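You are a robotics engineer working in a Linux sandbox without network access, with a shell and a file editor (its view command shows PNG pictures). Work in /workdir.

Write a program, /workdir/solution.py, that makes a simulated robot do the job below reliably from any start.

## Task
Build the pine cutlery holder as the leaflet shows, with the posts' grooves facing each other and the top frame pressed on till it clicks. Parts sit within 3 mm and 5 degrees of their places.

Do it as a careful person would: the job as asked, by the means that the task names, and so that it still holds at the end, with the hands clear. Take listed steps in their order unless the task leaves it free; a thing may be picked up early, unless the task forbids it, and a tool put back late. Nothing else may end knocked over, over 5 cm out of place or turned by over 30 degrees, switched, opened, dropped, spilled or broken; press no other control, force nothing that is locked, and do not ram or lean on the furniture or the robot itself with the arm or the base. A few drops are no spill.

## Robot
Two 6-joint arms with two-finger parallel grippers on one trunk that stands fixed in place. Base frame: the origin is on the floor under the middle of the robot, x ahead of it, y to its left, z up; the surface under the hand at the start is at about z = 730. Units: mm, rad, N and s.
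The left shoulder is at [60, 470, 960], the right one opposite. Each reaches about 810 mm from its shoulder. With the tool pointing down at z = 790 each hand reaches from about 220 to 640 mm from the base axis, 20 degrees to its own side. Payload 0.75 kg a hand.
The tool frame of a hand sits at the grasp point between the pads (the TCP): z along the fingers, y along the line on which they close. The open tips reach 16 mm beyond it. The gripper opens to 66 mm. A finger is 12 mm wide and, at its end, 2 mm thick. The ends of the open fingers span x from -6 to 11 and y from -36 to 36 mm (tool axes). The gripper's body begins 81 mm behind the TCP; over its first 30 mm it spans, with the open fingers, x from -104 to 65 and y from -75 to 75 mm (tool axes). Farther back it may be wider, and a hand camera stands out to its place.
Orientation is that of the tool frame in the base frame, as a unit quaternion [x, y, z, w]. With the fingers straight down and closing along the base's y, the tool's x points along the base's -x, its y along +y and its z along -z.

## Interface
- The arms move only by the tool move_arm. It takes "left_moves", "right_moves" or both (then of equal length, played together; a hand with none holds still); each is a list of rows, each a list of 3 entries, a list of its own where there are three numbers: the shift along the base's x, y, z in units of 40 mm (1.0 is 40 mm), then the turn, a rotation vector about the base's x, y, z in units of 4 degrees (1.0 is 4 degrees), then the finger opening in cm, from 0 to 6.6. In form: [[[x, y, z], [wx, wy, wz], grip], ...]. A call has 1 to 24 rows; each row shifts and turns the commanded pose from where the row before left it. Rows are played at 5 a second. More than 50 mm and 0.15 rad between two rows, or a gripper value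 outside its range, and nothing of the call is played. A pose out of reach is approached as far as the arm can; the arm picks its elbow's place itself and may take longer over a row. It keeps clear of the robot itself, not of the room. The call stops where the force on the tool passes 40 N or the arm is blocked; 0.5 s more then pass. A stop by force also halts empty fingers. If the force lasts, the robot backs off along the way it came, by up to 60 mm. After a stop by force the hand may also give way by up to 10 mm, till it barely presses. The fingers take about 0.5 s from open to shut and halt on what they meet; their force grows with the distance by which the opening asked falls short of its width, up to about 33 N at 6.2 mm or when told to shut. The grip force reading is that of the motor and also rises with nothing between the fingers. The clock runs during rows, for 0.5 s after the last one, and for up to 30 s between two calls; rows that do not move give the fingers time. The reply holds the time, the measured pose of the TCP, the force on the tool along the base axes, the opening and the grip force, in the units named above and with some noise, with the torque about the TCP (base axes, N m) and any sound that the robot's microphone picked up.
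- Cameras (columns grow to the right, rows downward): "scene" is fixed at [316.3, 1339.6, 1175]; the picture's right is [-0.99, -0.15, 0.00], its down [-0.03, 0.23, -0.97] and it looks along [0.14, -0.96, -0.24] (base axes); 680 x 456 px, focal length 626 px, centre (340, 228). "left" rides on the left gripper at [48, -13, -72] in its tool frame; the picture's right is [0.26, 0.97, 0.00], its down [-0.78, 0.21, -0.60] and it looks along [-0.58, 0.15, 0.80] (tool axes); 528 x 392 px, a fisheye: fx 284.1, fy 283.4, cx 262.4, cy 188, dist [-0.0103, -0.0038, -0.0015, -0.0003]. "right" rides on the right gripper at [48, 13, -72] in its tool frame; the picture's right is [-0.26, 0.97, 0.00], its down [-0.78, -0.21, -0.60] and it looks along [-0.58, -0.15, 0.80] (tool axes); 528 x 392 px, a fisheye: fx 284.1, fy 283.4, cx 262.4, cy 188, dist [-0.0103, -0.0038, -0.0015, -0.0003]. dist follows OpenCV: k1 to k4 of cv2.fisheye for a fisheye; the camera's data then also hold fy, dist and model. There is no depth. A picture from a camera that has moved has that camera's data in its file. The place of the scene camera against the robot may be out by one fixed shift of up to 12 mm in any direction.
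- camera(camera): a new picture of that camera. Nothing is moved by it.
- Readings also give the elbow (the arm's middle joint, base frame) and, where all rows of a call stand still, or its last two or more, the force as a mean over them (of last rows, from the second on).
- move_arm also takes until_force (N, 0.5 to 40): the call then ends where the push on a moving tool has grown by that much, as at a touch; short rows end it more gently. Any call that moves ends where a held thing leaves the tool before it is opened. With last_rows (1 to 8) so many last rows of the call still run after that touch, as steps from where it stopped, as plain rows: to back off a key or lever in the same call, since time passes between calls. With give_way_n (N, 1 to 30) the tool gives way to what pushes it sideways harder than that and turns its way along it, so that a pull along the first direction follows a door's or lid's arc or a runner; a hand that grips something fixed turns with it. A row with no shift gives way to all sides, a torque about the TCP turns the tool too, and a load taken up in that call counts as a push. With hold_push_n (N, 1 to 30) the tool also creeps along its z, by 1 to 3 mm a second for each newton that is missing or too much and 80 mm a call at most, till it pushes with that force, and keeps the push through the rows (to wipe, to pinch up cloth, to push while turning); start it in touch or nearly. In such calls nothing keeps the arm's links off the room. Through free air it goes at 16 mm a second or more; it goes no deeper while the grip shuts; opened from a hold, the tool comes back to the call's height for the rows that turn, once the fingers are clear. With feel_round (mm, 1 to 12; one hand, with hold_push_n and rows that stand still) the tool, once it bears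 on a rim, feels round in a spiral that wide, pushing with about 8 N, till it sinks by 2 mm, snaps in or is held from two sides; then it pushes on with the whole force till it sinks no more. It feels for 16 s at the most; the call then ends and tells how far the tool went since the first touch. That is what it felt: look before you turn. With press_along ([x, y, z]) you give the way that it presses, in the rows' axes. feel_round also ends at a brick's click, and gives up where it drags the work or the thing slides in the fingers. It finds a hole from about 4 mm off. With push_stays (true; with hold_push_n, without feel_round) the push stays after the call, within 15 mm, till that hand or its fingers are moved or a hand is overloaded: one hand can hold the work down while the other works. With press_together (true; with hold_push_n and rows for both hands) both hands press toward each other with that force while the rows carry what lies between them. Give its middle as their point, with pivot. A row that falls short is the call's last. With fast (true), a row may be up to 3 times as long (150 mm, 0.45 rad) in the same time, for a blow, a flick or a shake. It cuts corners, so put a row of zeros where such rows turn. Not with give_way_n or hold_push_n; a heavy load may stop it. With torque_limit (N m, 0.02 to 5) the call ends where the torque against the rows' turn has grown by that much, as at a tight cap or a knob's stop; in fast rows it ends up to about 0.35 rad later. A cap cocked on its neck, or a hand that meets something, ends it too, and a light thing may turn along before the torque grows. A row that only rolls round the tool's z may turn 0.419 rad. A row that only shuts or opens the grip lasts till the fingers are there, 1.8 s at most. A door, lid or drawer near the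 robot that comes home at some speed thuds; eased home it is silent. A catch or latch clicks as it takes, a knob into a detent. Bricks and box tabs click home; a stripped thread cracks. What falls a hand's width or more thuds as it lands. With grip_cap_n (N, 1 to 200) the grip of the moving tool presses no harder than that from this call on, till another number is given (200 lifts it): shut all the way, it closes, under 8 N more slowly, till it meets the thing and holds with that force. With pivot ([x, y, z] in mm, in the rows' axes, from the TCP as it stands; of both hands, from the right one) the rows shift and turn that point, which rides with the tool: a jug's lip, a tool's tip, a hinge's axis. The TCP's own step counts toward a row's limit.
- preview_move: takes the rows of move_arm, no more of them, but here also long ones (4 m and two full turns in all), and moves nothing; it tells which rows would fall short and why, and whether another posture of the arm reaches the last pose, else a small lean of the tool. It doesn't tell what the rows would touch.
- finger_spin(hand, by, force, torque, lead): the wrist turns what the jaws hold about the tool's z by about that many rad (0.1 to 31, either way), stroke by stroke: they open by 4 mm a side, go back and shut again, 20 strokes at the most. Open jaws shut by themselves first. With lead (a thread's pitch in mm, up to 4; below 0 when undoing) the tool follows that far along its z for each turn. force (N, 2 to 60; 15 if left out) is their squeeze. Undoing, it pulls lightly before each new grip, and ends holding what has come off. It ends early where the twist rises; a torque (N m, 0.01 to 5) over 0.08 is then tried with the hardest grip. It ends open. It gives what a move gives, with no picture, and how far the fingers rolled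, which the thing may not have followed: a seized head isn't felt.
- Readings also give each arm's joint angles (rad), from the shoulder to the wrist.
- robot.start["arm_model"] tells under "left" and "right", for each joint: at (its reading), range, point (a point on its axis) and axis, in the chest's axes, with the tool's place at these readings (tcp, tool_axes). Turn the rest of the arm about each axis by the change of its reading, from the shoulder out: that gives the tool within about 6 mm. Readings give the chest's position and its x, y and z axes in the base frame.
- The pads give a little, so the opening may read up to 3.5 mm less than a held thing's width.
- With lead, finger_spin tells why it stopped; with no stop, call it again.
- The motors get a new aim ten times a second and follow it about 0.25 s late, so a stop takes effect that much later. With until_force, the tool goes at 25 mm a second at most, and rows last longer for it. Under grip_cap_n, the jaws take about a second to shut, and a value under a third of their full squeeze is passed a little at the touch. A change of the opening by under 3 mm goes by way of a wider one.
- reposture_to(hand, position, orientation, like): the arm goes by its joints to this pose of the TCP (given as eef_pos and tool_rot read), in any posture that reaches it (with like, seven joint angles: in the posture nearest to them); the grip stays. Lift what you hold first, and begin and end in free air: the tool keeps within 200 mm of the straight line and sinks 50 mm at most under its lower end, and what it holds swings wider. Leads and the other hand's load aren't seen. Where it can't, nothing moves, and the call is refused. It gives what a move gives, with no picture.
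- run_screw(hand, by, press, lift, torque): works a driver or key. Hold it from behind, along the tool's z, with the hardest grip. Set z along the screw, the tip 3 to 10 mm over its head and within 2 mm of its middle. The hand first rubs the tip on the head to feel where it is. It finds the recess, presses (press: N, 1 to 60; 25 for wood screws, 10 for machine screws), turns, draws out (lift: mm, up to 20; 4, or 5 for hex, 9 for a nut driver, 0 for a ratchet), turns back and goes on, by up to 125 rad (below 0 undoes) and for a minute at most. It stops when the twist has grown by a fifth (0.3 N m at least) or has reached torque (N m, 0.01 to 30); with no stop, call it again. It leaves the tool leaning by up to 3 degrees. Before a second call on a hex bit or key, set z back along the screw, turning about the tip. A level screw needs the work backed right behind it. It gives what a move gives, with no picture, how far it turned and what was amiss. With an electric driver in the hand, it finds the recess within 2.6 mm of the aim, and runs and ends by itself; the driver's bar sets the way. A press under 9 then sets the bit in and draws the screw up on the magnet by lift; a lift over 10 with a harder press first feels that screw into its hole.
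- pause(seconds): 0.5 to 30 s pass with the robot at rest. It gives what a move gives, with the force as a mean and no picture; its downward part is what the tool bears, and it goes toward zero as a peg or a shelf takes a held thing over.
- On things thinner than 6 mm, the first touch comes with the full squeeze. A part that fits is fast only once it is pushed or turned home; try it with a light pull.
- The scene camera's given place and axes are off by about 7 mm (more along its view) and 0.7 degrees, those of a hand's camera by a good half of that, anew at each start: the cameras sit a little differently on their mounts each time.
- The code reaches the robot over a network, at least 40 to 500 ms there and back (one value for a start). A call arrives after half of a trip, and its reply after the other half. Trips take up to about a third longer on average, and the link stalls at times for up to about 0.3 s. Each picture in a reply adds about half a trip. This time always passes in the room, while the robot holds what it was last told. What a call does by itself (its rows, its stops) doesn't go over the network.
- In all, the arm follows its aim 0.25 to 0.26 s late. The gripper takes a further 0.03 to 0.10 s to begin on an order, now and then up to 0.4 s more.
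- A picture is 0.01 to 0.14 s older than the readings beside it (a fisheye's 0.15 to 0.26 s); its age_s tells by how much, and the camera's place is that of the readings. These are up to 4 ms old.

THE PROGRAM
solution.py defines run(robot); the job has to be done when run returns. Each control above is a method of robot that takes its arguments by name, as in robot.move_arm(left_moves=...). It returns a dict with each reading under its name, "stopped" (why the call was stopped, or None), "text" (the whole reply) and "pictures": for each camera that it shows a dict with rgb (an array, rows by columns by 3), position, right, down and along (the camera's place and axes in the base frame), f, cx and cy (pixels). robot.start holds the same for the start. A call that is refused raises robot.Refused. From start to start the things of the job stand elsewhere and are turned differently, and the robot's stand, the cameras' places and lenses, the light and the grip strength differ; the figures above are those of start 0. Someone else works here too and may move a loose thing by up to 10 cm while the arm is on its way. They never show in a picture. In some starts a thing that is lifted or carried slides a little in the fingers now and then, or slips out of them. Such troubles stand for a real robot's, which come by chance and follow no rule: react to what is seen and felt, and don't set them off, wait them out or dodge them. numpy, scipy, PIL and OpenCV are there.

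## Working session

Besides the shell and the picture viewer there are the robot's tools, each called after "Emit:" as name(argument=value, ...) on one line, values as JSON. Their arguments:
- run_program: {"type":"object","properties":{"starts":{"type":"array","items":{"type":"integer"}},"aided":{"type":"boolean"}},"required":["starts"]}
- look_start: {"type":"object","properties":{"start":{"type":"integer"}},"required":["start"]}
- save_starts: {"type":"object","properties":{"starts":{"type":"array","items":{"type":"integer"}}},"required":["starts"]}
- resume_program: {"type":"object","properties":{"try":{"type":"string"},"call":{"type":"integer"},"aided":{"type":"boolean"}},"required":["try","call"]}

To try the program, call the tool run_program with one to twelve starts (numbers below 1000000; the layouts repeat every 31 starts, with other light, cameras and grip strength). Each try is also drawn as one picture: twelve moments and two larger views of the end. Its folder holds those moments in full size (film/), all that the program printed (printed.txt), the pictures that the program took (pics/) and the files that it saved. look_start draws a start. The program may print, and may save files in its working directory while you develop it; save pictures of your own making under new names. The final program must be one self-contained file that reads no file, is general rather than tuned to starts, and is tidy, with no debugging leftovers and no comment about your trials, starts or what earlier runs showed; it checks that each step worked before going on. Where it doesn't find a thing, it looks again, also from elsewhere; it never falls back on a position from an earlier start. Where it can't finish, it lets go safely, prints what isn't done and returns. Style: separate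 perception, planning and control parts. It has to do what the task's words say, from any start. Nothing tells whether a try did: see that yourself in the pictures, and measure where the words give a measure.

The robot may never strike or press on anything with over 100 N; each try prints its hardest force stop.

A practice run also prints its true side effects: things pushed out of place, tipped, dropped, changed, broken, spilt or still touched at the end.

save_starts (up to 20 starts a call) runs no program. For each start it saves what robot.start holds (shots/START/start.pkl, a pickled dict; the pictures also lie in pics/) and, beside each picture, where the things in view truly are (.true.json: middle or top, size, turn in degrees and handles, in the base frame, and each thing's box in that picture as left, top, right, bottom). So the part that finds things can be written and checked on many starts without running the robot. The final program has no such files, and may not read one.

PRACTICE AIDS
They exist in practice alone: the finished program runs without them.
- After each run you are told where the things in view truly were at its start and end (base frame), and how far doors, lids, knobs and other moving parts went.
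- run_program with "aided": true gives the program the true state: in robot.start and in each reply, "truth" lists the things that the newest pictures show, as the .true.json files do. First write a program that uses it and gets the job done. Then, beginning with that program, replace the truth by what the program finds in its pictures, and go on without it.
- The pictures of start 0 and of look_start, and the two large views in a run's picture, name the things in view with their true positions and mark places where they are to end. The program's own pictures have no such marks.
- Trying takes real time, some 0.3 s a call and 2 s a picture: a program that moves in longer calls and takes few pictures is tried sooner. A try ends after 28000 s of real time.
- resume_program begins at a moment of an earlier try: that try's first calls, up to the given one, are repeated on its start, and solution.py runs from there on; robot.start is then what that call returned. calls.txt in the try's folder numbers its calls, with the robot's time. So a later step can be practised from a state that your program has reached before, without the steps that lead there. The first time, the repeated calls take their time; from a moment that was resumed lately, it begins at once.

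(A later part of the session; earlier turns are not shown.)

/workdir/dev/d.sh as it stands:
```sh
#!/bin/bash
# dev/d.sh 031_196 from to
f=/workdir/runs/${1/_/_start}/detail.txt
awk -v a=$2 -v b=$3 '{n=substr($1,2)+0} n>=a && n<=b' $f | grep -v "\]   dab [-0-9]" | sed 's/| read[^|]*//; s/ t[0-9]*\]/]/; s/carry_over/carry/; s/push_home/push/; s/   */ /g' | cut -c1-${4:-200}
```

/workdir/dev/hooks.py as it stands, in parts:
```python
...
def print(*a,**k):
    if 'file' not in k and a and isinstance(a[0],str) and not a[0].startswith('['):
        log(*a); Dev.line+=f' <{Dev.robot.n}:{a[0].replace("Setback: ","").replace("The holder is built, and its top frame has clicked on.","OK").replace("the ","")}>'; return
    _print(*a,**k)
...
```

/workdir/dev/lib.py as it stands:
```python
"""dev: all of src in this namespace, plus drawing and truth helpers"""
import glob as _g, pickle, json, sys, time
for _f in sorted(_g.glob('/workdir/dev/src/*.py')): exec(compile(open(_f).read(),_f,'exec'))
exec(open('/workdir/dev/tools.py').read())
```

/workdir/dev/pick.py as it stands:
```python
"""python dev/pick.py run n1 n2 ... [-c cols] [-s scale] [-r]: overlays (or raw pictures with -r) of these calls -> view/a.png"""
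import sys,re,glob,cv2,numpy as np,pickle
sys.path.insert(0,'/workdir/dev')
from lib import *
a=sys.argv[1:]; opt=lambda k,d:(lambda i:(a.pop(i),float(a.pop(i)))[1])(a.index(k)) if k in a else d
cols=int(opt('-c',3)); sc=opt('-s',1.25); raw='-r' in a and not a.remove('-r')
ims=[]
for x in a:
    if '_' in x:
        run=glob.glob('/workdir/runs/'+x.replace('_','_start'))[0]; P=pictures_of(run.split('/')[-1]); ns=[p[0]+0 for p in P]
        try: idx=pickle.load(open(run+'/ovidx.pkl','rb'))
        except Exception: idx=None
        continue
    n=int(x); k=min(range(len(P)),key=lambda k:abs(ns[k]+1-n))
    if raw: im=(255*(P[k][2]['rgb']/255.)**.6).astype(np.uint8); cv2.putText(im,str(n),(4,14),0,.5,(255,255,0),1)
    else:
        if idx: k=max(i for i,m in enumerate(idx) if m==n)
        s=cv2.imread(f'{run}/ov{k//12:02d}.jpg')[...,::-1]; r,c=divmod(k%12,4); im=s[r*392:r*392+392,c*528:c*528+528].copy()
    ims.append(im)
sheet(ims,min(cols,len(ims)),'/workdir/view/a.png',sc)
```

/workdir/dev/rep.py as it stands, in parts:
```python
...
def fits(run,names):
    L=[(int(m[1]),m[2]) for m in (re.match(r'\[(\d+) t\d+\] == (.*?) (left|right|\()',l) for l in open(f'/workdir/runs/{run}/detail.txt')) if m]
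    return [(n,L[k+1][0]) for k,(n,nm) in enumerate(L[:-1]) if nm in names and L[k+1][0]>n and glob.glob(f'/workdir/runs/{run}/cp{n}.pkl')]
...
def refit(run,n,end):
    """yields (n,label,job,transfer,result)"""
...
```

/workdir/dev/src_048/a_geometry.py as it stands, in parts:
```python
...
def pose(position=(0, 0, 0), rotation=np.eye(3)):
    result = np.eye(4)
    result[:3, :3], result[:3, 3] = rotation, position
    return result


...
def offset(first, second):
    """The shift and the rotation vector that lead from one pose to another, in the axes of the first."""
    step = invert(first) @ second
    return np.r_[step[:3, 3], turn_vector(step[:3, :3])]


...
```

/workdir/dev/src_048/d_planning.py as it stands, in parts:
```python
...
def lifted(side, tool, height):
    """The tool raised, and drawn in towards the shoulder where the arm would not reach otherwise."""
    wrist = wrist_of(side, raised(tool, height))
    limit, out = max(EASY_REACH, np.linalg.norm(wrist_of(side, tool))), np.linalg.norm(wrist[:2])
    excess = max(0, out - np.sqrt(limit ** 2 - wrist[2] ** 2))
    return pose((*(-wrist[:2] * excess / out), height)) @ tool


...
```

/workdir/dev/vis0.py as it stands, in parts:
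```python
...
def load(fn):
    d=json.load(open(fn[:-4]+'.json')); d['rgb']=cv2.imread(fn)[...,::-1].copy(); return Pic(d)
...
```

View /workdir/view/a.png

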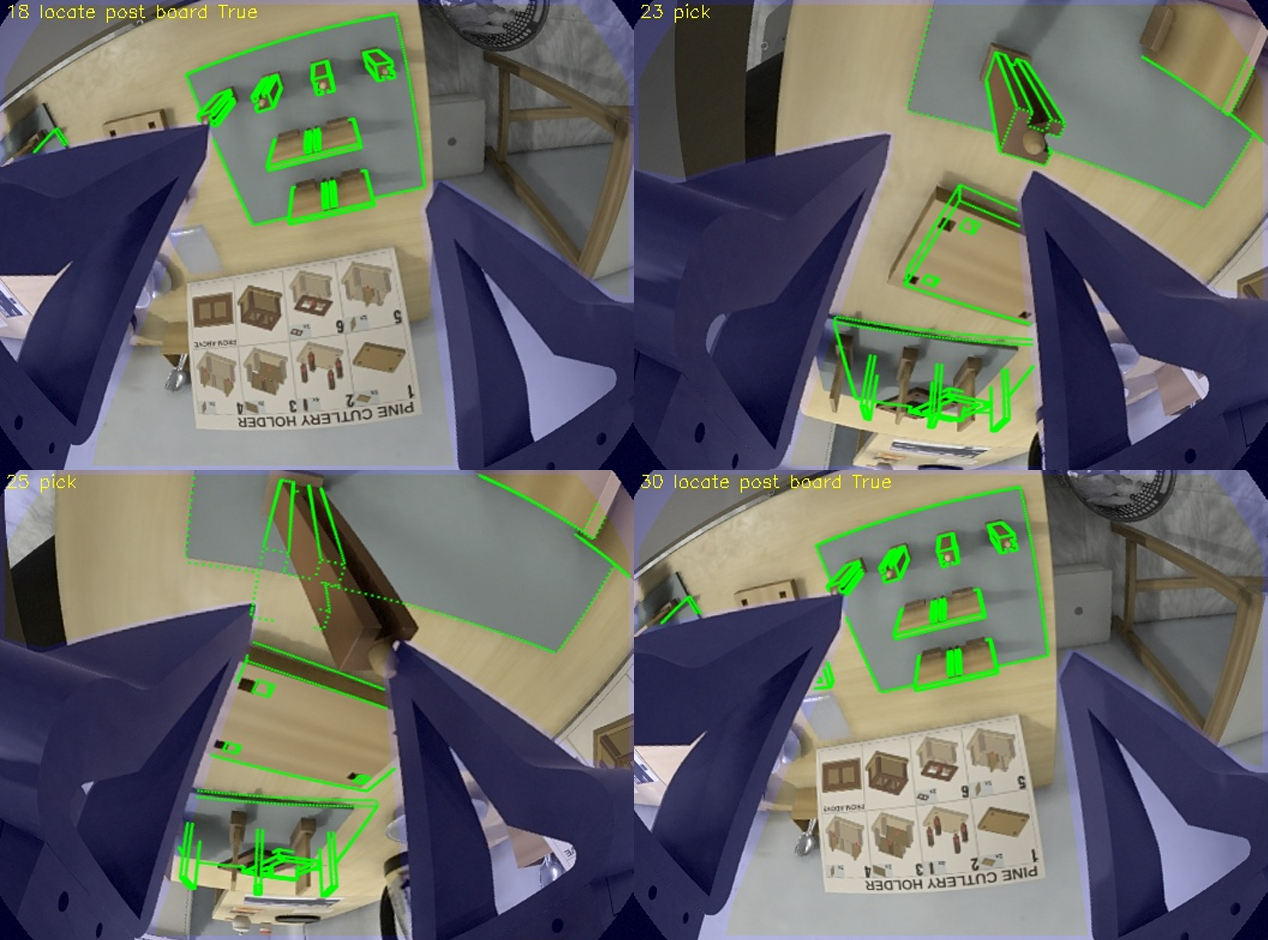

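```bash
cd /workdir/dev; cat rep.py; cat hooks.py | cut -c1-260
```

```text
"""offline replay of one fit from a checkpoint, driven by the run's detail.txt"""
from lib import *
import re,glob,functools
_src=open('/workdir/dev/hooks.py').read()
PLACES=sum(LEAFLET,[])
exec(_src[_src.index('def load_checkpoint'):_src.index('class Spy2')])
@functools.lru_cache(2)
def data(run): return pickle.load(open(f'/workdir/runs/{run}/log.pkl','rb')),{p[0]+1:p for p in pictures_of(run)},[(int(l[1:].split()[0]),l.split('] ',1)[1]) for l in open(f'/workdir/runs/{run}/detail.txt') if re.match(r'\[\d+ t',l)]
class Fake:
    def __init__(s,start): s.start=start
    def camera(s,camera): return dict(pictures={camera:s.data})
def fits(run,names):
    L=[(int(m[1]),m[2]) for m in (re.match(r'\[(\d+) t\d+\] == (.*?) (left|right|\()',l) for l in open(f'/workdir/runs/{run}/detail.txt')) if m]
    return [(n,L[k+1][0]) for k,(n,nm) in enumerate(L[:-1]) if nm in names and L[k+1][0]>n and glob.glob(f'/workdir/runs/{run}/cp{n}.pkl')]
def state(run,n):
    log,P,lines=data(run); R=Fake(P[max(k for k in P if k<=n)][3]); j=Job(R); load_checkpoint(j,f'/workdir/runs/{run}/cp{n}.pkl'); j.hands.reply=R.start
    return j
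def refit(run,n,end):
    """yields (n,label,job,transfer,result)"""
    log,P,lines=data(run); j=state(run,n); S=j.scene; R=j.hands.robot
    head=[l for k,l in lines if k==n and l.startswith('==')][-1]
    m=re.match(r'== (.*?) (left|right) (part \d+|top frame) lean (-?\d+) at \[(.*?)\] slot \[(.*?)\]',head)
    part=next(b for b in j.kit.parts if b.name==m[3]); at=np.array(m[5].split(),float); xy=np.array(m[6].split(),float)
    t=next(t for pl in PLACES if pl.name==m[1] and np.allclose(pl.slots[0][:2,3],xy) for t in j.planner.transfers(part,pl) if t.side==m[2] and lean_of(t.grasp)==int(m[4]) and np.abs(t.grasp[:3,3]-at).max()<.6)
    give=4; leaned=False
    for k,l in lines:
        if not n<k<=end: continue
        w=l.split()
        if l.startswith('Setback'): return
        if l.startswith('shut'):
            S.joints={s:read_joints(log[k-1][2],s) for s in SIDES}; j.held=t; j.kit.unsettle(part); S.grip(part,t.side,t.grasp); continue
        if k not in P or not (w[0] in('carry_over','lower','push_home','look') or w[0]=='dab' and 'seen' in l): continue
        if l.startswith('look release'):
            S.joints={s:read_joints(log[k-4][2],s) for s in SIDES} if log[k-4][0]!='camera' else S.joints; j.settle(t,j.miss(t)*(0,0,1,0,1,0)); j.held=None
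        R.data,j.hands.reply=P[k][2:]; S.joints={s:read_joints(j.hands.reply,s) for s in SIDES}; r=True
        try:
            if l.startswith('look pick held'): j.check_hold(t)
            elif l.startswith('look pick'): j.inspect(t.side,part)
            elif l.startswith('look release'): r=j.is_home(t)
            else:
                if w[0]=='dab' and not leaned: j.kit.let_lean(t.place,t.slot); leaned=True
                j.watch(t,2 if w[0]=='push_home' else give); give=1
        except Trouble as e: r=str(e)
        yield k,w[1] if w[0]=='look' else w[0],j,t,r
def held(t): return offset(PADS,t.part.local@t.grasp@PADS)
# dev instrumentation: logging, overlays, checkpoints
import os, traceback
_print=print
def print(*a,**k):
    if 'file' not in k and a and isinstance(a[0],str) and not a[0].startswith('['):
        log(*a); Dev.line+=f' <{Dev.robot.n}:{a[0].replace("Setback: ","").replace("The holder is built, and its top frame has clicked on.","OK").replace("the ","")}>'; return
    _print(*a,**k)
def extra(o): return [l[:150] for l in o['text'].split('\n') if l.strip() and not l.startswith(('left_','right_','time','chest','left joints','right joints')) and 'stops so far' not in l]
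class Dev: idx=[]; amounts=[]; dz=''; line=''; ims=[]; sheets=0; robot=None; job=None; quiet=open('detail.txt','w')
def log(*a): print(f"[{Dev.robot.n} t{Dev.job.hands.reply['time']:.0f}]",*a,file=Dev.quiet,flush=True)
def say(*a): log(*a); print(f"[{Dev.robot.n} t{Dev.job.hands.reply['time']:.0f}]",*a)
def f6(v): return ' '.join(f'{x:.2f}' for x in np.r_[v[:3],v[3:]/DEG])
def flush_ims(force=False):
    if len(Dev.ims)>=12 or (force and Dev.ims): sheet(Dev.ims,4,f'ov{Dev.sheets:02d}.jpg'); Dev.sheets+=1; Dev.ims=[]
def hook(cls,name,after=None,before=None):
    f=getattr(cls,name)
    def g(self,*a,**k):
        if before: before(self,*a,**k)
        r=f(self,*a,**k)
        if after: after(self,r,*a,**k)
        return r
    setattr(cls,name,g)
def sup(S,p,b): r,e,t=S.support(p,b); return f'{b.name}:{r}/{e:.2f}/{t:.2f}'
def shoot(j,text):
    Dev.ims.append(draw(j.scene,Dev.pic,1,text=f'{Dev.robot.n} {text}')); Dev.idx.append(Dev.robot.n); flush_ims()
hook(Hands,'picture',lambda h,r,side:setattr(Dev,'pic',r))
hook(Scene,'let_move',lambda S,r,b,a:Dev.amounts.append(f'{b.name[0]}{a:.0f}'))
def took(): a=','.join(Dev.amounts); Dev.amounts=[]; return a
def a_inspect(j,r,side,body,*a):
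    who=sys._getframe(2).f_code.co_name.replace('is_home','release'); shoot(j,who); log('look',who,f'ov{Dev.sheets}',r,sup(j.scene,Dev.pic,body),sup(j.scene,Dev.pic,body.root()),took(),*([f'pitch {offset(j.kit.slots[body],body.local)[4]/DEG:.1f} proud {offset(
hook(Job,'inspect',a_inspect)
hook(Kit,'splay',lambda K,r,p:(log('splay',f'{r/DEG:.2f}'),setattr(Dev,'line',Dev.line+(f' splay{r/DEG:.1f}' if r>DEG else ''))))
def hook_always(cls,name,after,before=None):
    f=getattr(cls,name)
    def g(self,*a,**k):
        if before: before(self,*a,**k)
        try: return f(self,*a,**k)
        finally: after(self,*a,**k)
    setattr(cls,name,g)
def a_hold(j,t,picture=None):
    if picture is None: shoot(j,'hold'); log('look pick held',f6(offset(PADS,t.part.local@t.grasp@PADS)),sup(j.scene,Dev.pic,t.part),took())
hook_always(Job,'check_hold',a_hold)
def a_locate(S,r,p,body,*a,**k):
    log('locate',body.name,r,*([f6(offset(pose(),S.pose(body))),sup(S,p,body)] if r else [])); shoot(Dev.job,f'locate {body.name} {r}')
hook(Scene,'locate',a_locate)
def a_watch(j,t,*a,**k):
    o=j.hands.reply; r=Dev.pic; shoot(j,'watch')
    log(' ',sys._getframe(2).f_code.co_name,Dev.dz,f'h {j.height(t):.1f}','seen',f6(j.miss(t)),'| read',Dev.read,'| held',f6(offset(pose(8*Z),t.part.local@t.grasp@pose(8*Z))),'| F',np.round(o[t.side+'_contact_force']),f'{j.scene.merit(r,[t.part]):.2f} {j.scene
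hook_always(Job,'watch',a_watch,lambda j,t,*a,**k:setattr(Dev,'read',' '.join(f'{x:.1f}' for x in j.miss(t)[:3])))
fb=lambda b:f'({b[0,3]:.0f},{b[1,3]:.0f},{yaw_of(b)/DEG:.0f})'
def b_push(j,push,side,tools): checkpoint(j); b=j.kit.base.local; Dev.line+=f' P{side[0]}{lean_of(tools[0])}'; log('== push',side,lean_of(tools[0]),'at',push.point[:2],fb(b),'->',fb(b@push.motion[-1]))
hook(Job,'push_base',None,b_push)
def b_slide(j,t,way): b_fit(j,t); Dev.line+=f' [S{t.side[0]}{lean_of(t.grasp)}{t.place.name[0]}]'; log('== slide',fb(way[0]),'->',fb(way[-1]))
hook(Job,'slide_base',lambda j,r,t,way:log('slid to',fb(j.kit.base.local),'final',f6(offset(t.slot,t.part.local))),b_slide)
def b_fit(j,t): checkpoint(j); Dev.t=t; Dev.dz=''; Dev.dabs=Dev.tries=0; log('==',t.place.name,t.side,t.part.name,'lean',lean_of(t.grasp),'at',t.grasp[:3,3].round(),'slot',t.slot[:2,3],f'cost {t.cost:.1f}',f'tip {offset(t.grasp,t.pickup)[3:]/DEG}'); Dev.line+=
def a_fit(j,r,t): Dev.line+='' if abs(h:=Dev.pitch)<6 else f' ~{h:.0f}'; Dev.line+=f' {t.place.name[0]}{t.side[0]}{lean_of(t.grasp)}:{Dev.dabs}'+(f'b{Dev.tries}' if Dev.tries else ''); log('fitted',t.place.name,'dabs',Dev.dabs,'blocked',Dev.tries,'final',f6(of
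hook(Job,'fit_part',a_fit,b_fit)
hook(Job,'is_home',lambda j,r,t:setattr(Dev,'line',Dev.line+('' if r else f' proud{j.miss(t)[2]:.0f}')))
hook(Job,'let_go',None,lambda j,t:setattr(Dev,'pitch',offset(PADS,t.part.local@t.grasp@PADS)[4]/DEG))
hook(Hands,'wiggle',lambda *a:(setattr(Dev,'dz','wiggle'),setattr(Dev,'line',Dev.line+' W')))
hook(Hands,'dab',lambda *a:(setattr(Dev,'dabs',Dev.dabs+1),setattr(Dev,'dz',''),log('  dab',f6(Dev.job.miss(Dev.t)))))
hook(Aim,'blocked_at',lambda *a:(setattr(Dev,'tries',Dev.tries+1),log('   blocked',a[2].height,'mates',carry(nudge(a[4]),a[0].place.mates)[:,2].round(1),'-> aim',a[0].point*(1,1,1/DEG))))
hook(Hands,'creep',lambda *a:setattr(Dev,'dz',''))
hook(Hands,'shift_height',lambda h,r,side,c,*a,**k:setattr(Dev,'dz',f'dz {c:.1f}'))
hook(Hands,'set_grip',lambda h,r,side,o: o==0 and log('shut',h.width(side),h.reply[side+'_grasp_force']))
PLACES=sum(LEAFLET,[])
def checkpoint(j):
    if j.held: return
    S=j.scene; nm=lambda p:p.name if isinstance(p,Body) else p
    pickle.dump(dict(nodes=[(nm(n.parent),n.local,n.known) for n in S.nodes],S={k:v for k,v in vars(S).items() if k in('joints','joints_seen','offsets','covariance')},
        H={k:v for k,v in vars(j.hands).items() if k not in('robot','scene','reply')},filled={PLACES.index(p):b.name for p,b in j.kit.filled.items()},
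        P={k:v for k,v in vars(j.planner).items() if k not in('kit','scene','failures')},J={k:v for k,v in vars(j).items() if k not in('scene','hands','kit','planner','held','inside','doing')},time=j.hands.reply['time'],n=Dev.robot.n),open(f'cp{Dev.robot.n}.pk
def load_checkpoint(j,fn):
    d=pickle.load(open(fn,'rb')); S=j.scene; B={n.name:n for n in S.nodes}
    for n,(p,l,k) in zip(S.nodes,d['nodes']): n.parent,n.local,n.known=B.get(p,p),l,k
    vars(S).update(d['S']); vars(j.hands).update(d['H']); vars(j).update(d['J']); j.kit.filled={PLACES[i]:B[n] for i,n in d['filled'].items()}
    for b in j.kit.racks:
        if b.parent in j.kit.boards: j.kit.shelve(b)
    for p,b in j.kit.filled.items(): j.kit.settle(p,min(p.slots,key=lambda own:np.abs(own-b.local)[:3,:3].sum()),b)
    j.planner=Planner(j.kit); vars(j.planner).update(d['P']); return d
class Spy2(Spy):
    def __getattr__(self,name):
        f=getattr(self.r,name)
        def g(**a):
            o=f(**a); self.n+=1; self.log.append((name,a,{k:v for k,v in o.items() if k!='pictures'}))
            if name!='camera' and (extra(o) or o['stopped']): log('   !',o['stopped'] or '',extra(o)); Dev.line+=' !'+';'.join(e.replace('heard: ','')[:50] for e in extra(o))
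            return o
        return g
def run(robot):
    Dev.robot=robot=Spy2(robot); robot.log=[]; Dev.job=j=Job(robot); t=time.time()
    try:
        if robot.start['time']>1:
            d=load_checkpoint(j,open('/workdir/dev/resume.txt').read().strip()); robot.n=d['n']; say('resumed',d['time'])
            for nm in('recover',): setattr(j,nm,lambda nm=nm:delattr(j,nm))
        globals().get('experiment',Job.build)(j)
    except Exception: say(traceback.format_exc()[-900:])
    finally: flush_ims(True); robot.dump(); pickle.dump(Dev.idx,open('ovidx.pkl','wb')); say(Dev.line,f'| cpu {time.process_time():.0f}s')
```

```bash
cd /workdir; dev/d.sh 048_365 1 215 170 | grep -v "^\[[0-9]*\] dab" | head -70; echo ....; dev/d.sh 048_365 465 560 200 | grep -v "^\[[0-9]*\] dab" | head -50
```

```text
[5] locate panel board True 507.13 -281.37 729.99 0.01 -0.03 -99.14 panel board:80/0.98/0.75
[8] locate panel board True 510.80 -276.12 730.04 -0.01 -0.05 -99.21 panel board:78/0.99/0.81
[11] locate top frame True 453.12 -297.99 739.46 0.61 0.03 3.67 top frame:239/0.89/0.77
[15] locate post board True 537.81 222.33 730.00 0.02 0.00 -92.91 post board:73/0.97/0.95
[18] locate post board True 533.70 225.97 730.03 -0.02 0.02 -93.66 post board:79/0.88/0.93
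[22] locate base True 566.87 -15.12 729.53 -0.06 0.05 15.10 base:143/0.89/0.99
[22] == push right 40 at [-42. -55.] (567,-15,15) -> (563,25,-5)
[23] shut 0.2 19.1
[25] look push_base ov0 True base:41/0.89/1.00 base:41/0.89/1.00 b0
[32] locate base True 563.23 23.16 728.90 -0.08 -0.02 -1.58 base:143/0.83/0.99
[32] == corner post left part 3 lean 45 at [-1. 0. 87.] slot [62. 37.] cost 6.8 tip [0. 0. 0.]
[36] look pick ov0 True part 3:82/0.84/0.90 post board:20/0.81/0.98 p0
[38] look pick ov0 True part 3:131/0.75/0.82 post board:17/0.72/0.99 p0
[39] shut 17.0 23.7
[41] look pick held 0.25 0.13 -1.04 0.01 0.89 -0.02 part 3:128/0.84/0.87 p4,p12
[43] look pick held -0.02 0.20 -0.68 0.02 1.38 -0.08 part 3:128/0.85/0.81 p4,p12
[46] carry h 42.8 seen -1.56 1.63 42.81 0.42 0.32 -0.00 | held -0.08 0.21 -0.55 0.03 1.38 -0.08 | F [ 4. -3. 1.] 0.81 0.00 b5,p0,p10
[48] carry h 17.6 seen 1.78 -1.81 17.56 -0.29 -0.46 -0.05 | held -0.10 0.24 -0.46 0.03 1.43 -0.10 | F [-8. 7. 0.] 0.81 0.00 b1,p0,p10
[56] lower h 16.7 seen -2.56 -0.21 16.71 0.06 0.46 -0.22 | held -0.18 0.25 -0.67 -0.14 1.94 0.13 | F [-10. 10. 6.] 0.83 0.00 b1,p0,p10
[56] blocked 13.0 mates [16.7] -> aim [-0.13 0.13 -0.5 ]
[60] lower h 16.9 seen -2.46 0.90 16.87 0.20 0.80 -0.74 | held -0.08 0.17 -0.87 -0.13 2.10 0.19 | F [-7. 6. 7.] 0.80 0.12 b1,p0,p10
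[60] blocked 13.0 mates [16.9] -> aim [ 0.25 0.34 -0.21]
[66] lower h 17.7 seen -1.78 1.03 17.69 0.50 0.72 -0.12 | held -0.15 0.10 -1.19 -0.11 2.30 0.27 | F [-9. 9. 7.] 0.79 0.05 b1,p0,p10
[66] blocked 13.0 mates [17.7] -> aim [-0.32 0.3 0.12]
[72] lower h 17.3 seen -2.21 2.19 17.27 0.60 0.57 -0.20 | held -0.03 0.10 -0.96 -0.03 3.03 0.21 | F [-4. 3. 5.] 0.82 0.00 b1,p0,p10
[72] blocked 13.0 mates [17.3] -> aim [-1.07 -0.22 -1.04]
[76] lower h 17.2 seen -3.55 -0.06 17.17 0.17 0.52 -1.20 | held -0.18 0.12 -1.09 -0.20 3.49 0.37 | F [-8. 7. 7.] 0.77 0.00 b1,p0,p10
[76] blocked 13.0 mates [17.2] -> aim [-0.48 1.11 -0.27]
[88] lower h 17.7 seen -2.89 1.28 17.66 0.43 0.48 -0.51 | held -0.18 0.09 -1.01 -0.21 3.89 0.31 | F [-8. 7. 7.] 0.77 0.00 b1,p0,p10
[88] blocked 13.0 mates [17.7] -> aim [0.71 1.31 1.28]
[96] lower h 17.6 seen -2.43 -0.47 17.63 -0.76 0.59 2.20 | held -0.66 0.14 -1.23 -1.65 4.92 0.49 | F [-8. 7. 9.] 0.72 0.00 b1,p0,p10
[96] blocked 13.0 mates [17.6] -> aim [-1.64 -0.4 1.73]
[102] lower h 17.3 seen 0.15 -0.43 17.30 0.50 -3.68 1.64 | held -0.56 0.08 -0.69 -1.39 9.10 0.36 | F [-8. 8. 8.] 0.74 0.00 b1,p0,p10,p35
[102] blocked 13.0 mates [17.3] -> aim [ 0.63 1.76 -0.67]
[108] lower h 17.0 seen -0.40 1.69 17.01 0.36 -1.37 -0.05 | held -0.81 0.22 -0.45 -1.67 11.80 0.30 | F [-3. 2. 8.] 0.70 0.00 b1,p0,p10
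[108] blocked 13.0 mates [17.] -> aim [ 2.07 -0.3 -2.03]
[112] lower h 16.8 seen 0.54 -0.06 16.80 0.45 -1.05 -1.71 | held -0.89 0.31 -0.43 -1.94 14.29 0.15 | F [-3. 1. 8.] 0.69 0.00 b1,p0,p10,p35
[112] blocked 13.0 mates [16.8] -> aim [-0.23 -1.58 0.11]
[118] lower h 16.8 seen 0.20 -1.45 16.77 0.15 -2.49 0.46 | held -1.11 0.30 -0.12 -2.12 18.50 0.11 | F [-6. 6. 8.] 0.74 0.00 b1,p0,p10
[118] blocked 13.0 mates [16.8] -> aim [-0.27 1.48 -1.23]
[134] lower h 16.3 seen 1.02 1.20 16.35 0.09 -2.53 -0.71 | held -1.61 0.55 1.55 -2.48 32.53 -0.13 | F [-5. 6. 9.] 0.74 0.00 b1,p0,p10
[134] blocked 13.0 mates [16.3] -> aim [-1.89 0.24 -2.87]
[136] Setback: the corner post did not go in.
[141] locate post board True 531.32 229.53 730.90 0.05 -0.00 -91.82 post board:49/0.98/0.94
[145] locate panel board True 503.14 -281.94 729.99 -0.06 -0.05 -96.29 panel board:83/0.98/0.93
[148] locate top frame True 449.24 -307.52 736.97 -0.57 -0.15 4.50 top frame:186/0.88/0.76
[151] locate base True 557.77 18.35 728.72 -0.02 0.05 -2.47 base:143/0.85/0.99
[151] == corner post left part 3 lean 45 at [-1. 0. 87.] slot [62. 37.] cost 6.8 tip [0. 0. 0.]
[154] look pick held -1.46 0.13 1.49 -0.99 34.75 -0.05 part 3:96/0.75/0.93 p4,p12
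[158] carry h 40.3 seen 0.93 0.53 40.28 -0.01 -0.49 0.07 | held -1.46 0.14 1.49 -0.90 35.28 0.02 | F [-2. 2. 2.] 0.67 0.00 b5,p0,p10,p35,p35
[160] carry h 21.2 seen 0.48 0.20 21.25 0.19 -0.35 0.06 | held -1.48 0.13 1.50 -0.79 35.64 -0.01 | F [ 1. -2. 1.] 0.72 0.00 b1,p0,p10,p35,p35
[164] lower h 19.7 seen -3.02 0.70 19.66 0.16 0.53 0.03 | held -1.47 0.14 1.51 -0.73 36.14 0.09 | F [-7. 6. 7.] 0.70 0.00 b1,p0,p10
[164] blocked 13.0 mates [19.7] -> aim [-0.23 -0.23 0.29]
[177] ! ['left hand out of reach, approached as far as the arm can: row 15 (row 15: joint 2 at its end (1 is at the shoulder); short by 4.0 mm and 0.0 rad)']
[177] Setback: the left arm's move ended early: out of reach.
[182] locate post board True 534.36 236.36 731.21 0.05 -0.01 -90.32 post board:49/1.00/0.96
[186] locate panel board True 500.37 -277.00 730.13 -0.02 0.00 -97.01 panel board:83/1.00/0.94
[189] locate top frame True 446.35 -303.30 737.71 0.32 0.10 4.01 top frame:188/0.86/0.79
[192] locate base True 559.32 23.40 728.99 0.05 -0.03 -2.59 base:143/0.87/1.00
[192] == part to put back left part 3 lean 45 at [-1. 0. 87.] slot [ 32. -85.] cost 6.8 tip [0. 0. 0.]
[195] look pick held -1.65 0.19 1.88 0.15 45.25 0.61 part 3:99/0.86/0.97 p4,p12
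[199] carry h 36.5 seen 4.40 -1.87 36.53 -0.73 -0.37 0.78 | held -1.67 0.19 1.87 0.14 45.48 0.51 | F [-1. 0. 1.] 0.75 0.00 p5,p0,p10
[201] carry h 19.1 seen -0.03 -0.46 19.09 0.34 -0.24 0.55 | held -1.67 0.20 1.88 0.13 45.64 0.46 | F [-1. -0. 0.] 0.73 0.00 p1,p0,p10
[207] lower h 10.2 seen -0.22 -0.01 10.22 -0.14 -0.15 0.05 | held -1.72 0.20 1.90 0.15 45.84 0.38 | F [-1. 2. 5.] 0.72 0.00 p1,p0,p10
[209] lower h 7.9 seen -0.03 -0.07 7.91 -0.20 -0.27 0.02 | held -1.73 0.22 1.91 0.15 45.89 0.35 | F [-2. 2. 4.] 0.73 0.00 p1,p0,p10
[211] push dz -8.0 h 0.6 seen -0.16 -0.52 0.61 -0.18 -0.24 0.07 | held -1.74 0.21 1.92 0.13 45.91 0.34 | F [-2. 2. 4.] 0.74 0.00 p3,p0,p10
[213] push dz -4.0 h 0.6 seen -1.33 0.18 0.62 -0.13 0.15 0.18 | held -1.76 0.24 1.92 0.09 46.17 0.45 | F [-4. 4. 9.] 0.71 0.00 p3,p0,p10
[215] push dz -4.0 h 1.1 seen -0.54 0.26 1.15 -0.22 -1.60 0.23 | held -2.32 0.27 2.41 0.17 48.58 0.77 | F [-3. 2. 11.] 0.73 0.00 p3,p0,p10
....
[467] look release ov15 True part 5:57/0.92/0.99 base:75/0.86/0.95 b0 pitch 0.6 proud -0.1
[467] fitted wide panel dabs 2 blocked 0 final 0.00 0.00 0.00 0.00 0.00 0.00 part 5:62/0.56/0.99
[467] == wide panel left part 6 lean 10 at [35. 0. 78.] slot [ 0. -37.] cost 4.4 tip [-2.95 0. 0.52]
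[469] look pick ov15 True part 6:116/0.87/0.90 post board:28/1.00/0.99 p0
[471] look pick ov15 True part 6:114/0.79/0.87 post board:16/1.00/0.98 p0
[472] shut 5.1 24.3
[474] look pick held 0.33 0.11 -0.49 -0.03 -0.17 0.17 part 6:49/0.87/0.89 p4,p12
[476] look pick held 0.17 0.06 -1.18 -0.06 -1.14 0.29 part 6:46/0.72/0.91 p4,p12
[478] carry h 123.4 seen 6.74 4.95 123.15 -0.42 -0.27 -0.05 | held -0.09 0.22 -0.32 -0.33 -0.81 0.51 | F [-3. 3. -1.] 0.75 0.87 b5,p0,p10
[480] carry h 106.1 seen 1.12 1.10 105.67 0.21 -0.44 -0.01 | held 0.18 0.05 -0.42 -0.23 -0.36 0.46 | F [-10. 10. -2.] 0.75 0.87 b1,p0,p10
[484] lower h 89.7 seen -3.59 0.47 85.78 0.55 4.06 -0.74 | held 0.45 -0.04 -1.00 0.11 -4.53 1.01 | F [ 9. -10. 3.] 0.70 0.86 b1,p0,p10
[487] ! ['left hand out of reach, approached as far as the arm can: row 1 (row 1: the arm is stretched; short by 13.0 mm and 0.0 rad)']
[487] Setback: the left arm's move ended early: out of reach.
[490] locate post board True 538.17 238.65 730.68 -0.01 -0.01 -90.43 post board:69/0.90/0.97
[494] locate panel board True 504.89 -276.97 729.85 0.01 -0.02 -96.81 panel board:83/1.00/0.97
[497] locate top frame True 449.77 -303.59 736.68 0.64 -0.25 4.15 top frame:186/0.87/0.81
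[500] locate base True 423.53 -7.00 729.61 -0.01 -0.01 94.30 base:106/0.87/0.99
[500] == wide panel left part 6 lean 10 at [35. 0. 78.] slot [ 0. -37.] cost 4.4 tip [0. 0. 0.]
[503] look pick held 0.82 0.11 -0.63 0.09 -5.06 0.35 part 6:45/0.96/0.96 p4
[507] carry h 118.1 seen 6.51 5.52 117.23 0.14 -0.89 0.38 | held 0.73 0.17 -0.49 0.09 -4.89 0.29 | F [ 4. -5. -2.] 0.73 0.84 b5,p0,p10
[509] carry h 99.1 seen 1.00 0.93 98.59 0.21 -0.49 0.04 | held 0.59 0.25 -0.35 0.07 -4.98 0.31 | F [ 4. -5. -2.] 0.74 0.84 b1,p0,p10
[510] ! ['left hand out of reach, approached as far as the arm can: row 1 (row 1: the arm is stretched; short by 28.0 mm and 0.0 rad)']
[510] Setback: the left arm's move ended early: out of reach.
[513] locate post board True 539.19 237.62 730.61 0.09 -0.02 -90.64 post board:66/0.98/0.98
[517] locate panel board True 504.53 -277.31 729.85 0.00 -0.02 -96.95 panel board:83/1.00/0.95
[520] locate top frame True 450.23 -303.67 736.40 0.45 -0.30 3.98 top frame:186/0.89/0.78
[523] locate base True 423.86 -6.88 729.65 0.00 -0.00 94.11 base:106/0.86/0.99
[523] == part to put back left part 6 lean 10 at [35. 0. 78.] slot [ 0. 85.] cost 4.4 tip [0. 0. 0.]
[526] look pick held 0.87 0.13 -0.63 0.09 -4.95 0.24 part 6:45/0.95/0.94 p4
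[530] carry h 42.6 seen -0.58 3.33 42.60 0.19 -0.03 0.10 | held 0.93 0.10 -0.62 0.09 -4.96 0.26 | F [-0. -0. -1.] 0.83 0.22 p5,p0,p10
[532] carry h 25.0 seen 0.86 2.63 24.98 0.41 -0.09 -0.08 | held 0.96 0.15 -0.60 0.09 -4.99 0.25 | F [-10. 2. -1.] 0.88 0.26 p1,p0,p10
[540] lower h 14.6 seen 1.19 -0.08 14.51 0.01 0.08 0.10 | held 0.92 0.19 -0.47 0.08 -4.94 0.29 | F [-1. -1. 2.] 0.88 0.19 p1,p0,p10
[542] lower h 12.5 seen 0.98 0.09 12.50 -0.02 0.07 -0.28 | held 0.89 0.19 -0.38 0.07 -4.91 0.35 | F [-1. -0. 2.] 0.90 0.53 p1,p0,p10
[544] push dz -8.0 h 5.1 seen 0.97 -0.83 5.03 -0.04 0.04 -0.22 | held 0.88 0.21 -0.34 0.06 -4.88 0.37 | F [ 1. -1. 2.] 0.91 0.38 p3,p0
[546] push dz -8.6 h -0.4 seen 0.76 -1.67 -0.46 -0.33 0.16 -0.04 | held 0.70 0.25 -0.41 0.06 -5.01 0.32 | F [ 3. -1. 6.] 0.83 0.37 p3,p0,p10
[548] push dz -3.5 h 0.1 seen -0.16 -2.79 -0.33 -0.39 0.76 0.04 | held 0.47 0.35 -0.65 0.07 -5.54 0.24 | F [ 8. -3. 12.] 0.71 0.39 p3,p0,p10
[552] look release ov18 True part 6:116/0.85/0.88 post board:28/1.00/0.99 p0
[552] fitted part to put back dabs 3 blocked 0 final 0.00 0.00 0.00 0.00 0.00 0.00 part 6:119/0.84/0.91
[552] == wide panel right part 5 lean -5 at [26. 0. 77.] slot [ 0. 37.] cost 0.2 tip [0. 0. 0.]
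[552] == slide (424,-7,94) -> (448,-7,166)
[559] look pick ov18 True part 5:77/0.81/0.98 base:53/0.74/0.98 b0
```

```bash
cd /workdir/dev; cat > t58.py <<'EOF'
from rep import *
cv2.setNumThreads(1)
res=[]
for run in sorted(glob.glob('/workdir/runs/048*'))[int(sys.argv[1])::2]:
    run=run.split('/')[-1]
    line=run[-3:]
    for n,end in fits(run,['corner post','wide panel','end panel','divider','top frame']):
        seq=[]
        try:
            for k,w,j,t,r in refit(run,n,end):
                if j.held: break
                g=j.scene.pose(t.part)@t.pickup
                m=offset(g if seq else lifted(t.side,g,60),j.scene.pose(t.side)); seq.append(m)
                if len(seq)==2: break
        except StopIteration: continue
        if len(seq)==2: line+=f' | {t.place.name[0]} {seq[0][0]:.0f},{seq[0][1]:.0f},{seq[0][2]:.0f}>{seq[1][0]:.0f},{seq[1][1]:.0f}'
    print(line,flush=True)
EOF
(timeout 400 python t58.py 0 > /tmp/a.txt 2>&1 &) ; timeout 400 python t58.py 1 > /tmp/b.txt 2>&1; sleep 5; cat /tmp/a.txt /tmp/b.txt
```

```text
342 | c -3,2,-1>2,-2 | c 0,-0,1>1,1 | c -0,-1,-2>1,-0 | c -1,1,-3>2,-0 | w 2,-2,0>-0,-0 | w -2,0,-3>1,2 | e 0,3,1>0,-1 | e 1,2,-1>0,1 | d -0,-1,-1>-0,0
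346 | c -3,2,-3>1,0 | c -2,-2,0>2,-1 | c 0,1,2>1,-0 | c 2,-3,-1>1,0 | w 2,-1,-1>1,-1 | w -1,-0,-2>-2,-1 | e 1,2,2>1,-0 | e -2,-1,1>0,0 | d -1,-1,2>-0,1
350 | c 2,-3,1>-0,1 | c 1,-1,2>1,-0 | c 0,-1,-2>1,1 | c 1,1,2>4,0 | w 1,2,2>-0,0 | w -2,1,-0>2,-2 | e 2,3,3>1,-1 | e -2,-0,2>1,1 | d -1,0,-2>1,-0
353 | c -4,-24,2>-14,16 | c 23,-5,4>1,-4 | c 2,-7,2>2,-2 | c -5,-2,4>0,-0 | c 2,-0,1>-0,-0 | w 5,1,1>-1,1 | w 0,-1,1>-1,1 | e 5,1,-2>3,0 | e 2,4,1>1,2 | d 0,3,3>-2,-1
360 | c 1,-2,-3>1,-2 | c 1,-3,0>1,-1 | c 0,0,-0>3,-0 | c 3,-1,2>1,1 | w -4,2,-1>1,-1 | w 2,-2,-1>2,0 | e 2,-3,-9>-2,0 | e -2,1,0>1,0 | d 2,4,-5>0,-1
365 | c 11,-4,-6>1,0 | c -5,3,-1>-0,1 | c 2,2,2>1,-0 | c -1,0,-0>0,-1 | c 1,-3,-1>2,-1 | w 1,0,0>-1,1 | w -1,2,-2>-1,-0 | w -1,3,-1>1,-1 | e 0,0,-1>0,-0 | e -0,1,-2>-1,1 | d 1,-2,-0>1,0
344 | c -7,7,0>-0,1 | c 3,9,2>1,0 | c 7,-6,0>3,-0 | c -1,-1,1>1,1 | w -1,1,-2>1,-1 | w 1,-2,-2>-1,1 | e 3,-5,1>0,-2 | e 3,-6,1>1,-1 | d -2,-0,-2>-2,0
348 | c 7,0,1>2,-1 | c -2,1,-2>-3,-0 | c 0,0,1>0,0 | c 2,0,2>-0,-1 | w -2,2,1>2,-1 | w 1,-2,-4>0,-1 | e 2,1,1>0,-0 | e 1,1,2>-2,-2 | d 0,1,-2>-1,-1 | t -2,-0,1>1,-0
351 | c -2,-1,7>-1,-0 | c -1,-0,0>1,3 | c 1,-2,-0>-1,1 | c 0,-1,0>1,1 | w 2,-1,3>-1,3 | w -1,-1,1>-0,-0 | e 3,-0,1>3,1 | e 1,-1,-1>0,-0 | d -1,0,-1>-1,-0
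356 | c 1,-4,2>1,0 | c 2,-0,1>-0,-1 | c 1,1,-0>-0,-1 | c 1,-2,1>-1,0 | w 2,2,-0>0,0 | w -1,-0,-3>-1,-0 | e 2,-0,1>1,1 | e -1,0,1>1,0 | d 1,0,1>1,1
362 | c 4,-1,0>1,1 | c -0,2,1>1,2 | c 2,-2,-0>1,-1 | c -1,-1,1>-1,1 | w -2,0,-0>0,-1 | w -1,-1,-4>-0,-1 | e 1,0,0>0,-0 | e -0,1,0>0,1 | d -1,2,-1>-1,1
369 | c 2,3,2>2,-1 | c 1,1,1>-2,-0 | c -1,-0,0>-1,-0 | c -2,-4,-5>5,-0 | w -1,-1,-1>1,0 | w -1,-3,2>0,2 | e 4,2,2>-0,1 | e 0,3,-2>1,2 | d -2,2,-2>-1,1
```

```bash
cd /workdir/runs; grep -h "look pick ov" 04[4568]*/detail.txt | awk '{print $6}' | sort | uniq -c; grep -H -B1 -A2 -E "look pick ov[0-9]* (False|None)" 04[4568]*/detail.txt | cut -c1-190 | head -70
```

```text
      1 False
   1467 True
048_start353/detail.txt-[23 t44] look pick ov0 True part 4:101/0.93/1.00 post board:26/1.00/1.00 p0,p6,p25
048_start353/detail.txt:[25 t48] look pick ov0 False part 4:84/0.27/0.83 post board:24/0.68/0.93 p0,p6,p25
048_start353/detail.txt-[26 t48]    ! stopped in row 6 (left hand): the force on the tool passed its limit at 41 N (the readings are from after the stop); the commanded pose is now the measu
048_start353/detail.txt-[26 t50] Setback: the left arm's move ended early: stopped in row 6 (left hand): the force on the tool passed its limit at 41 N (the readings are from after the stop)
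```

```bash
cd /workdir; dev/d.sh 048_344 22 70 170 | head -30; echo; dev/d.sh 048_348 425 480 200 | head -40
```

```text
[22] shut 0.0 22.6
[24] look push_base ov0 True base:38/0.50/0.82 base:38/0.50/0.82 b0,b6,b25
[31] locate base False
[34] locate base False
[37] locate base False
[42] locate base False
[46] locate base False
[46] Setback: the base was not found.
[50] locate post board True 425.79 317.78 730.35 0.07 0.02 -82.56 post board:81/0.81/0.94
[54] locate panel board True 370.23 -231.38 730.18 0.02 -0.05 -97.52 panel board:81/0.80/0.91
[57] locate top frame True 456.59 -330.12 742.02 1.17 -1.21 -70.76 top frame:235/0.88/0.89
[61] locate base True 464.85 25.19 729.33 0.03 0.07 -87.67 base:143/0.94/0.95
[61] == push left 20 at [ 0. 55.] (465,25,-88) -> (375,22,-88)
[62] shut 0.0 21.3
[64] look push_base ov1 True base:42/0.59/0.87 base:42/0.59/0.87 b0,b6,b25

[426] lower h 78.8 seen 0.61 -0.18 78.69 -0.02 -0.21 -0.85 | held 0.50 -0.10 6.72 0.02 1.49 0.11 | F [-1. 0. 1.] 0.90 0.87 b1,p0
[428] dab h 81.6 seen -0.08 -0.58 81.20 -0.07 0.67 -0.31 | held 0.31 -0.15 6.87 0.03 1.07 0.05 | F [ 0. -0. 3.] 0.89 0.86 b1,p0,p10
[430] dab h 80.9 seen -0.30 -0.39 80.83 -0.17 -0.09 -0.21 | held 0.30 -0.15 6.89 0.03 1.13 0.04 | F [ 0. -0. 2.] 0.93 0.87 b1,p0
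[432] lower h 74.6 seen 0.13 -0.24 74.50 -0.14 -0.25 -0.48 | held 0.36 -0.13 6.88 0.02 1.30 0.05 | F [2. 1. 3.] 0.92 0.88 b1,p0
[434] lower h 72.5 seen -0.00 -0.61 72.47 -0.25 -0.07 -0.03 | held 0.36 -0.11 6.85 0.02 1.30 0.06 | F [1. 1. 2.] 0.91 0.89 b1,p0
[436] push dz -8.0 h 64.5 seen 0.41 -0.36 64.36 -0.28 0.18 0.17 | held 0.31 -0.13 6.88 0.02 1.20 0.04 | F [-1. 0. 3.] 0.92 0.88 b3,p0
[438] push dz -14.0 h 50.7 seen -0.40 -0.71 50.52 -0.31 0.31 0.07 | held 0.27 -0.13 6.93 0.02 1.11 0.04 | F [1. 1. 2.] 0.86 0.87 b3,p0,p10
[440] push dz -20.0 h 31.3 seen 0.25 -0.22 31.00 -0.38 0.55 -0.04 | held 0.17 -0.16 7.01 0.03 0.99 0.06 | F [0. 1. 3.] 0.91 0.86 b3,p0
[442] push dz -20.0 h 10.4 seen 0.06 -0.20 10.12 -0.26 0.42 -0.14 | held 0.13 -0.17 7.05 0.03 0.97 0.05 | F [0. 1. 3.] 0.89 0.86 b3,p0,p10
[444] push dz -13.9 h 0.4 seen -0.84 -0.81 0.04 -0.36 0.60 -0.22 | held 0.06 -0.13 6.94 0.05 0.86 -0.01 | F [-3. -3. 9.] 0.86 0.88 b3,p0,p10
[448] look release ov15 True part 9:33/0.94/0.92 base:26/0.99/0.84 b0 pitch 0.4 proud -0.2
[448] splay 0.00
[448] fitted divider dabs 5 blocked 1 final 0.00 0.00 0.00 0.00 0.00 0.00 part 9:32/0.10/0.78
[448] == top frame right top frame lean 0 at [-0. -2. 23.] slot [0. 0.] cost 0.1 tip [0. 0. 0.]
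[451] look pick ov15 True top frame:170/0.81/0.92 top frame:170/0.81/0.92 t0
[453] look pick ov15 True top frame:142/0.75/0.85 top frame:142/0.75/0.85 t0
[454] shut 12.8 32.5
[456] look pick held -0.73 -0.07 0.58 -0.32 -0.24 -0.30 top frame:161/0.76/0.88 t4,t12
[457] ! stopped in row 9 (right hand): the held thing left the tool; the commanded pose is now the measured one ['stopped in row 9 (right hand): the held thing left the tool; the commanded pose is now
[457] Setback: the right arm's move ended early: stopped in row 9 (right hand): the held thing left the tool; the commanded pose is now the measured one.
[462] locate post board True 428.03 276.45 730.05 -0.02 -0.01 -88.20 post board:86/0.91/0.99
[466] locate panel board True 407.67 -302.48 729.68 0.02 -0.00 -91.58 panel board:90/0.97/0.89
[469] locate top frame True 523.49 -351.37 735.78 0.56 -0.09 26.42 top frame:200/0.89/0.87
[472] locate base True 353.85 -49.06 729.81 0.02 -0.16 114.63 base:82/0.96/0.91
[472] == top frame right top frame lean 0 at [-0. -2. 23.] slot [0. 0.] cost 0.1 tip [0. 0. 0.]
[475] look pick ov16 True top frame:171/0.82/0.93 top frame:171/0.82/0.93 t0
[477] look pick ov16 True top frame:139/0.74/0.88 top frame:139/0.74/0.88 t0
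[478] shut 12.8 33.0
[480] look pick held -1.28 -0.13 -0.71 -0.33 -0.06 0.05 top frame:160/0.78/0.86 t4,t12
```

```bash
cd /workdir; dev/d.sh 048_344 1 24 170; python dev/pick.py 048_344 21 24 31 64 -c 2 -s 1.2; python - <<'EOF'
import pickle,numpy as np
log=pickle.load(open('/workdir/runs/048_start344/log.pkl','rb'))
for k in list(range(22,29))+list(range(62,69)):
    n,a,o=log[k]; print(k+1,n,len(a.get('left_moves',[])),o['left_eef_pos'],o['left_contact_force'])
EOF
```

```text
[5] locate panel board True 353.22 -230.09 730.00 0.01 -0.01 -100.33 panel board:81/0.92/0.88
[8] locate panel board True 354.58 -232.17 730.05 -0.01 -0.02 -100.21 panel board:95/0.92/0.87
[11] locate top frame True 442.95 -329.43 737.43 -0.16 -0.52 -71.49 top frame:185/0.87/0.92
[15] locate post board True 404.28 321.38 730.01 0.02 0.03 -83.16 post board:77/0.94/1.00
[18] locate post board True 410.84 317.78 730.04 -0.06 -0.05 -81.79 post board:80/0.94/0.95
[21] locate base True 456.58 28.92 729.72 0.02 0.07 -85.11 base:143/0.92/0.95
[21] == push left 20 at [ 0. 55.] (457,29,-85) -> (367,21,-85)
[22] shut 0.0 22.6
[24] look push_base ov0 True base:38/0.50/0.82 base:38/0.50/0.82 b0,b6,b25
23 move_arm 20 [539.0, 48.1, 801.6] [-1.7, 1.0, 0.8]Traceback (most recent call last):
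  File "<stdin>", line 4, in <module>
KeyError: 'left_eef_pos'
```

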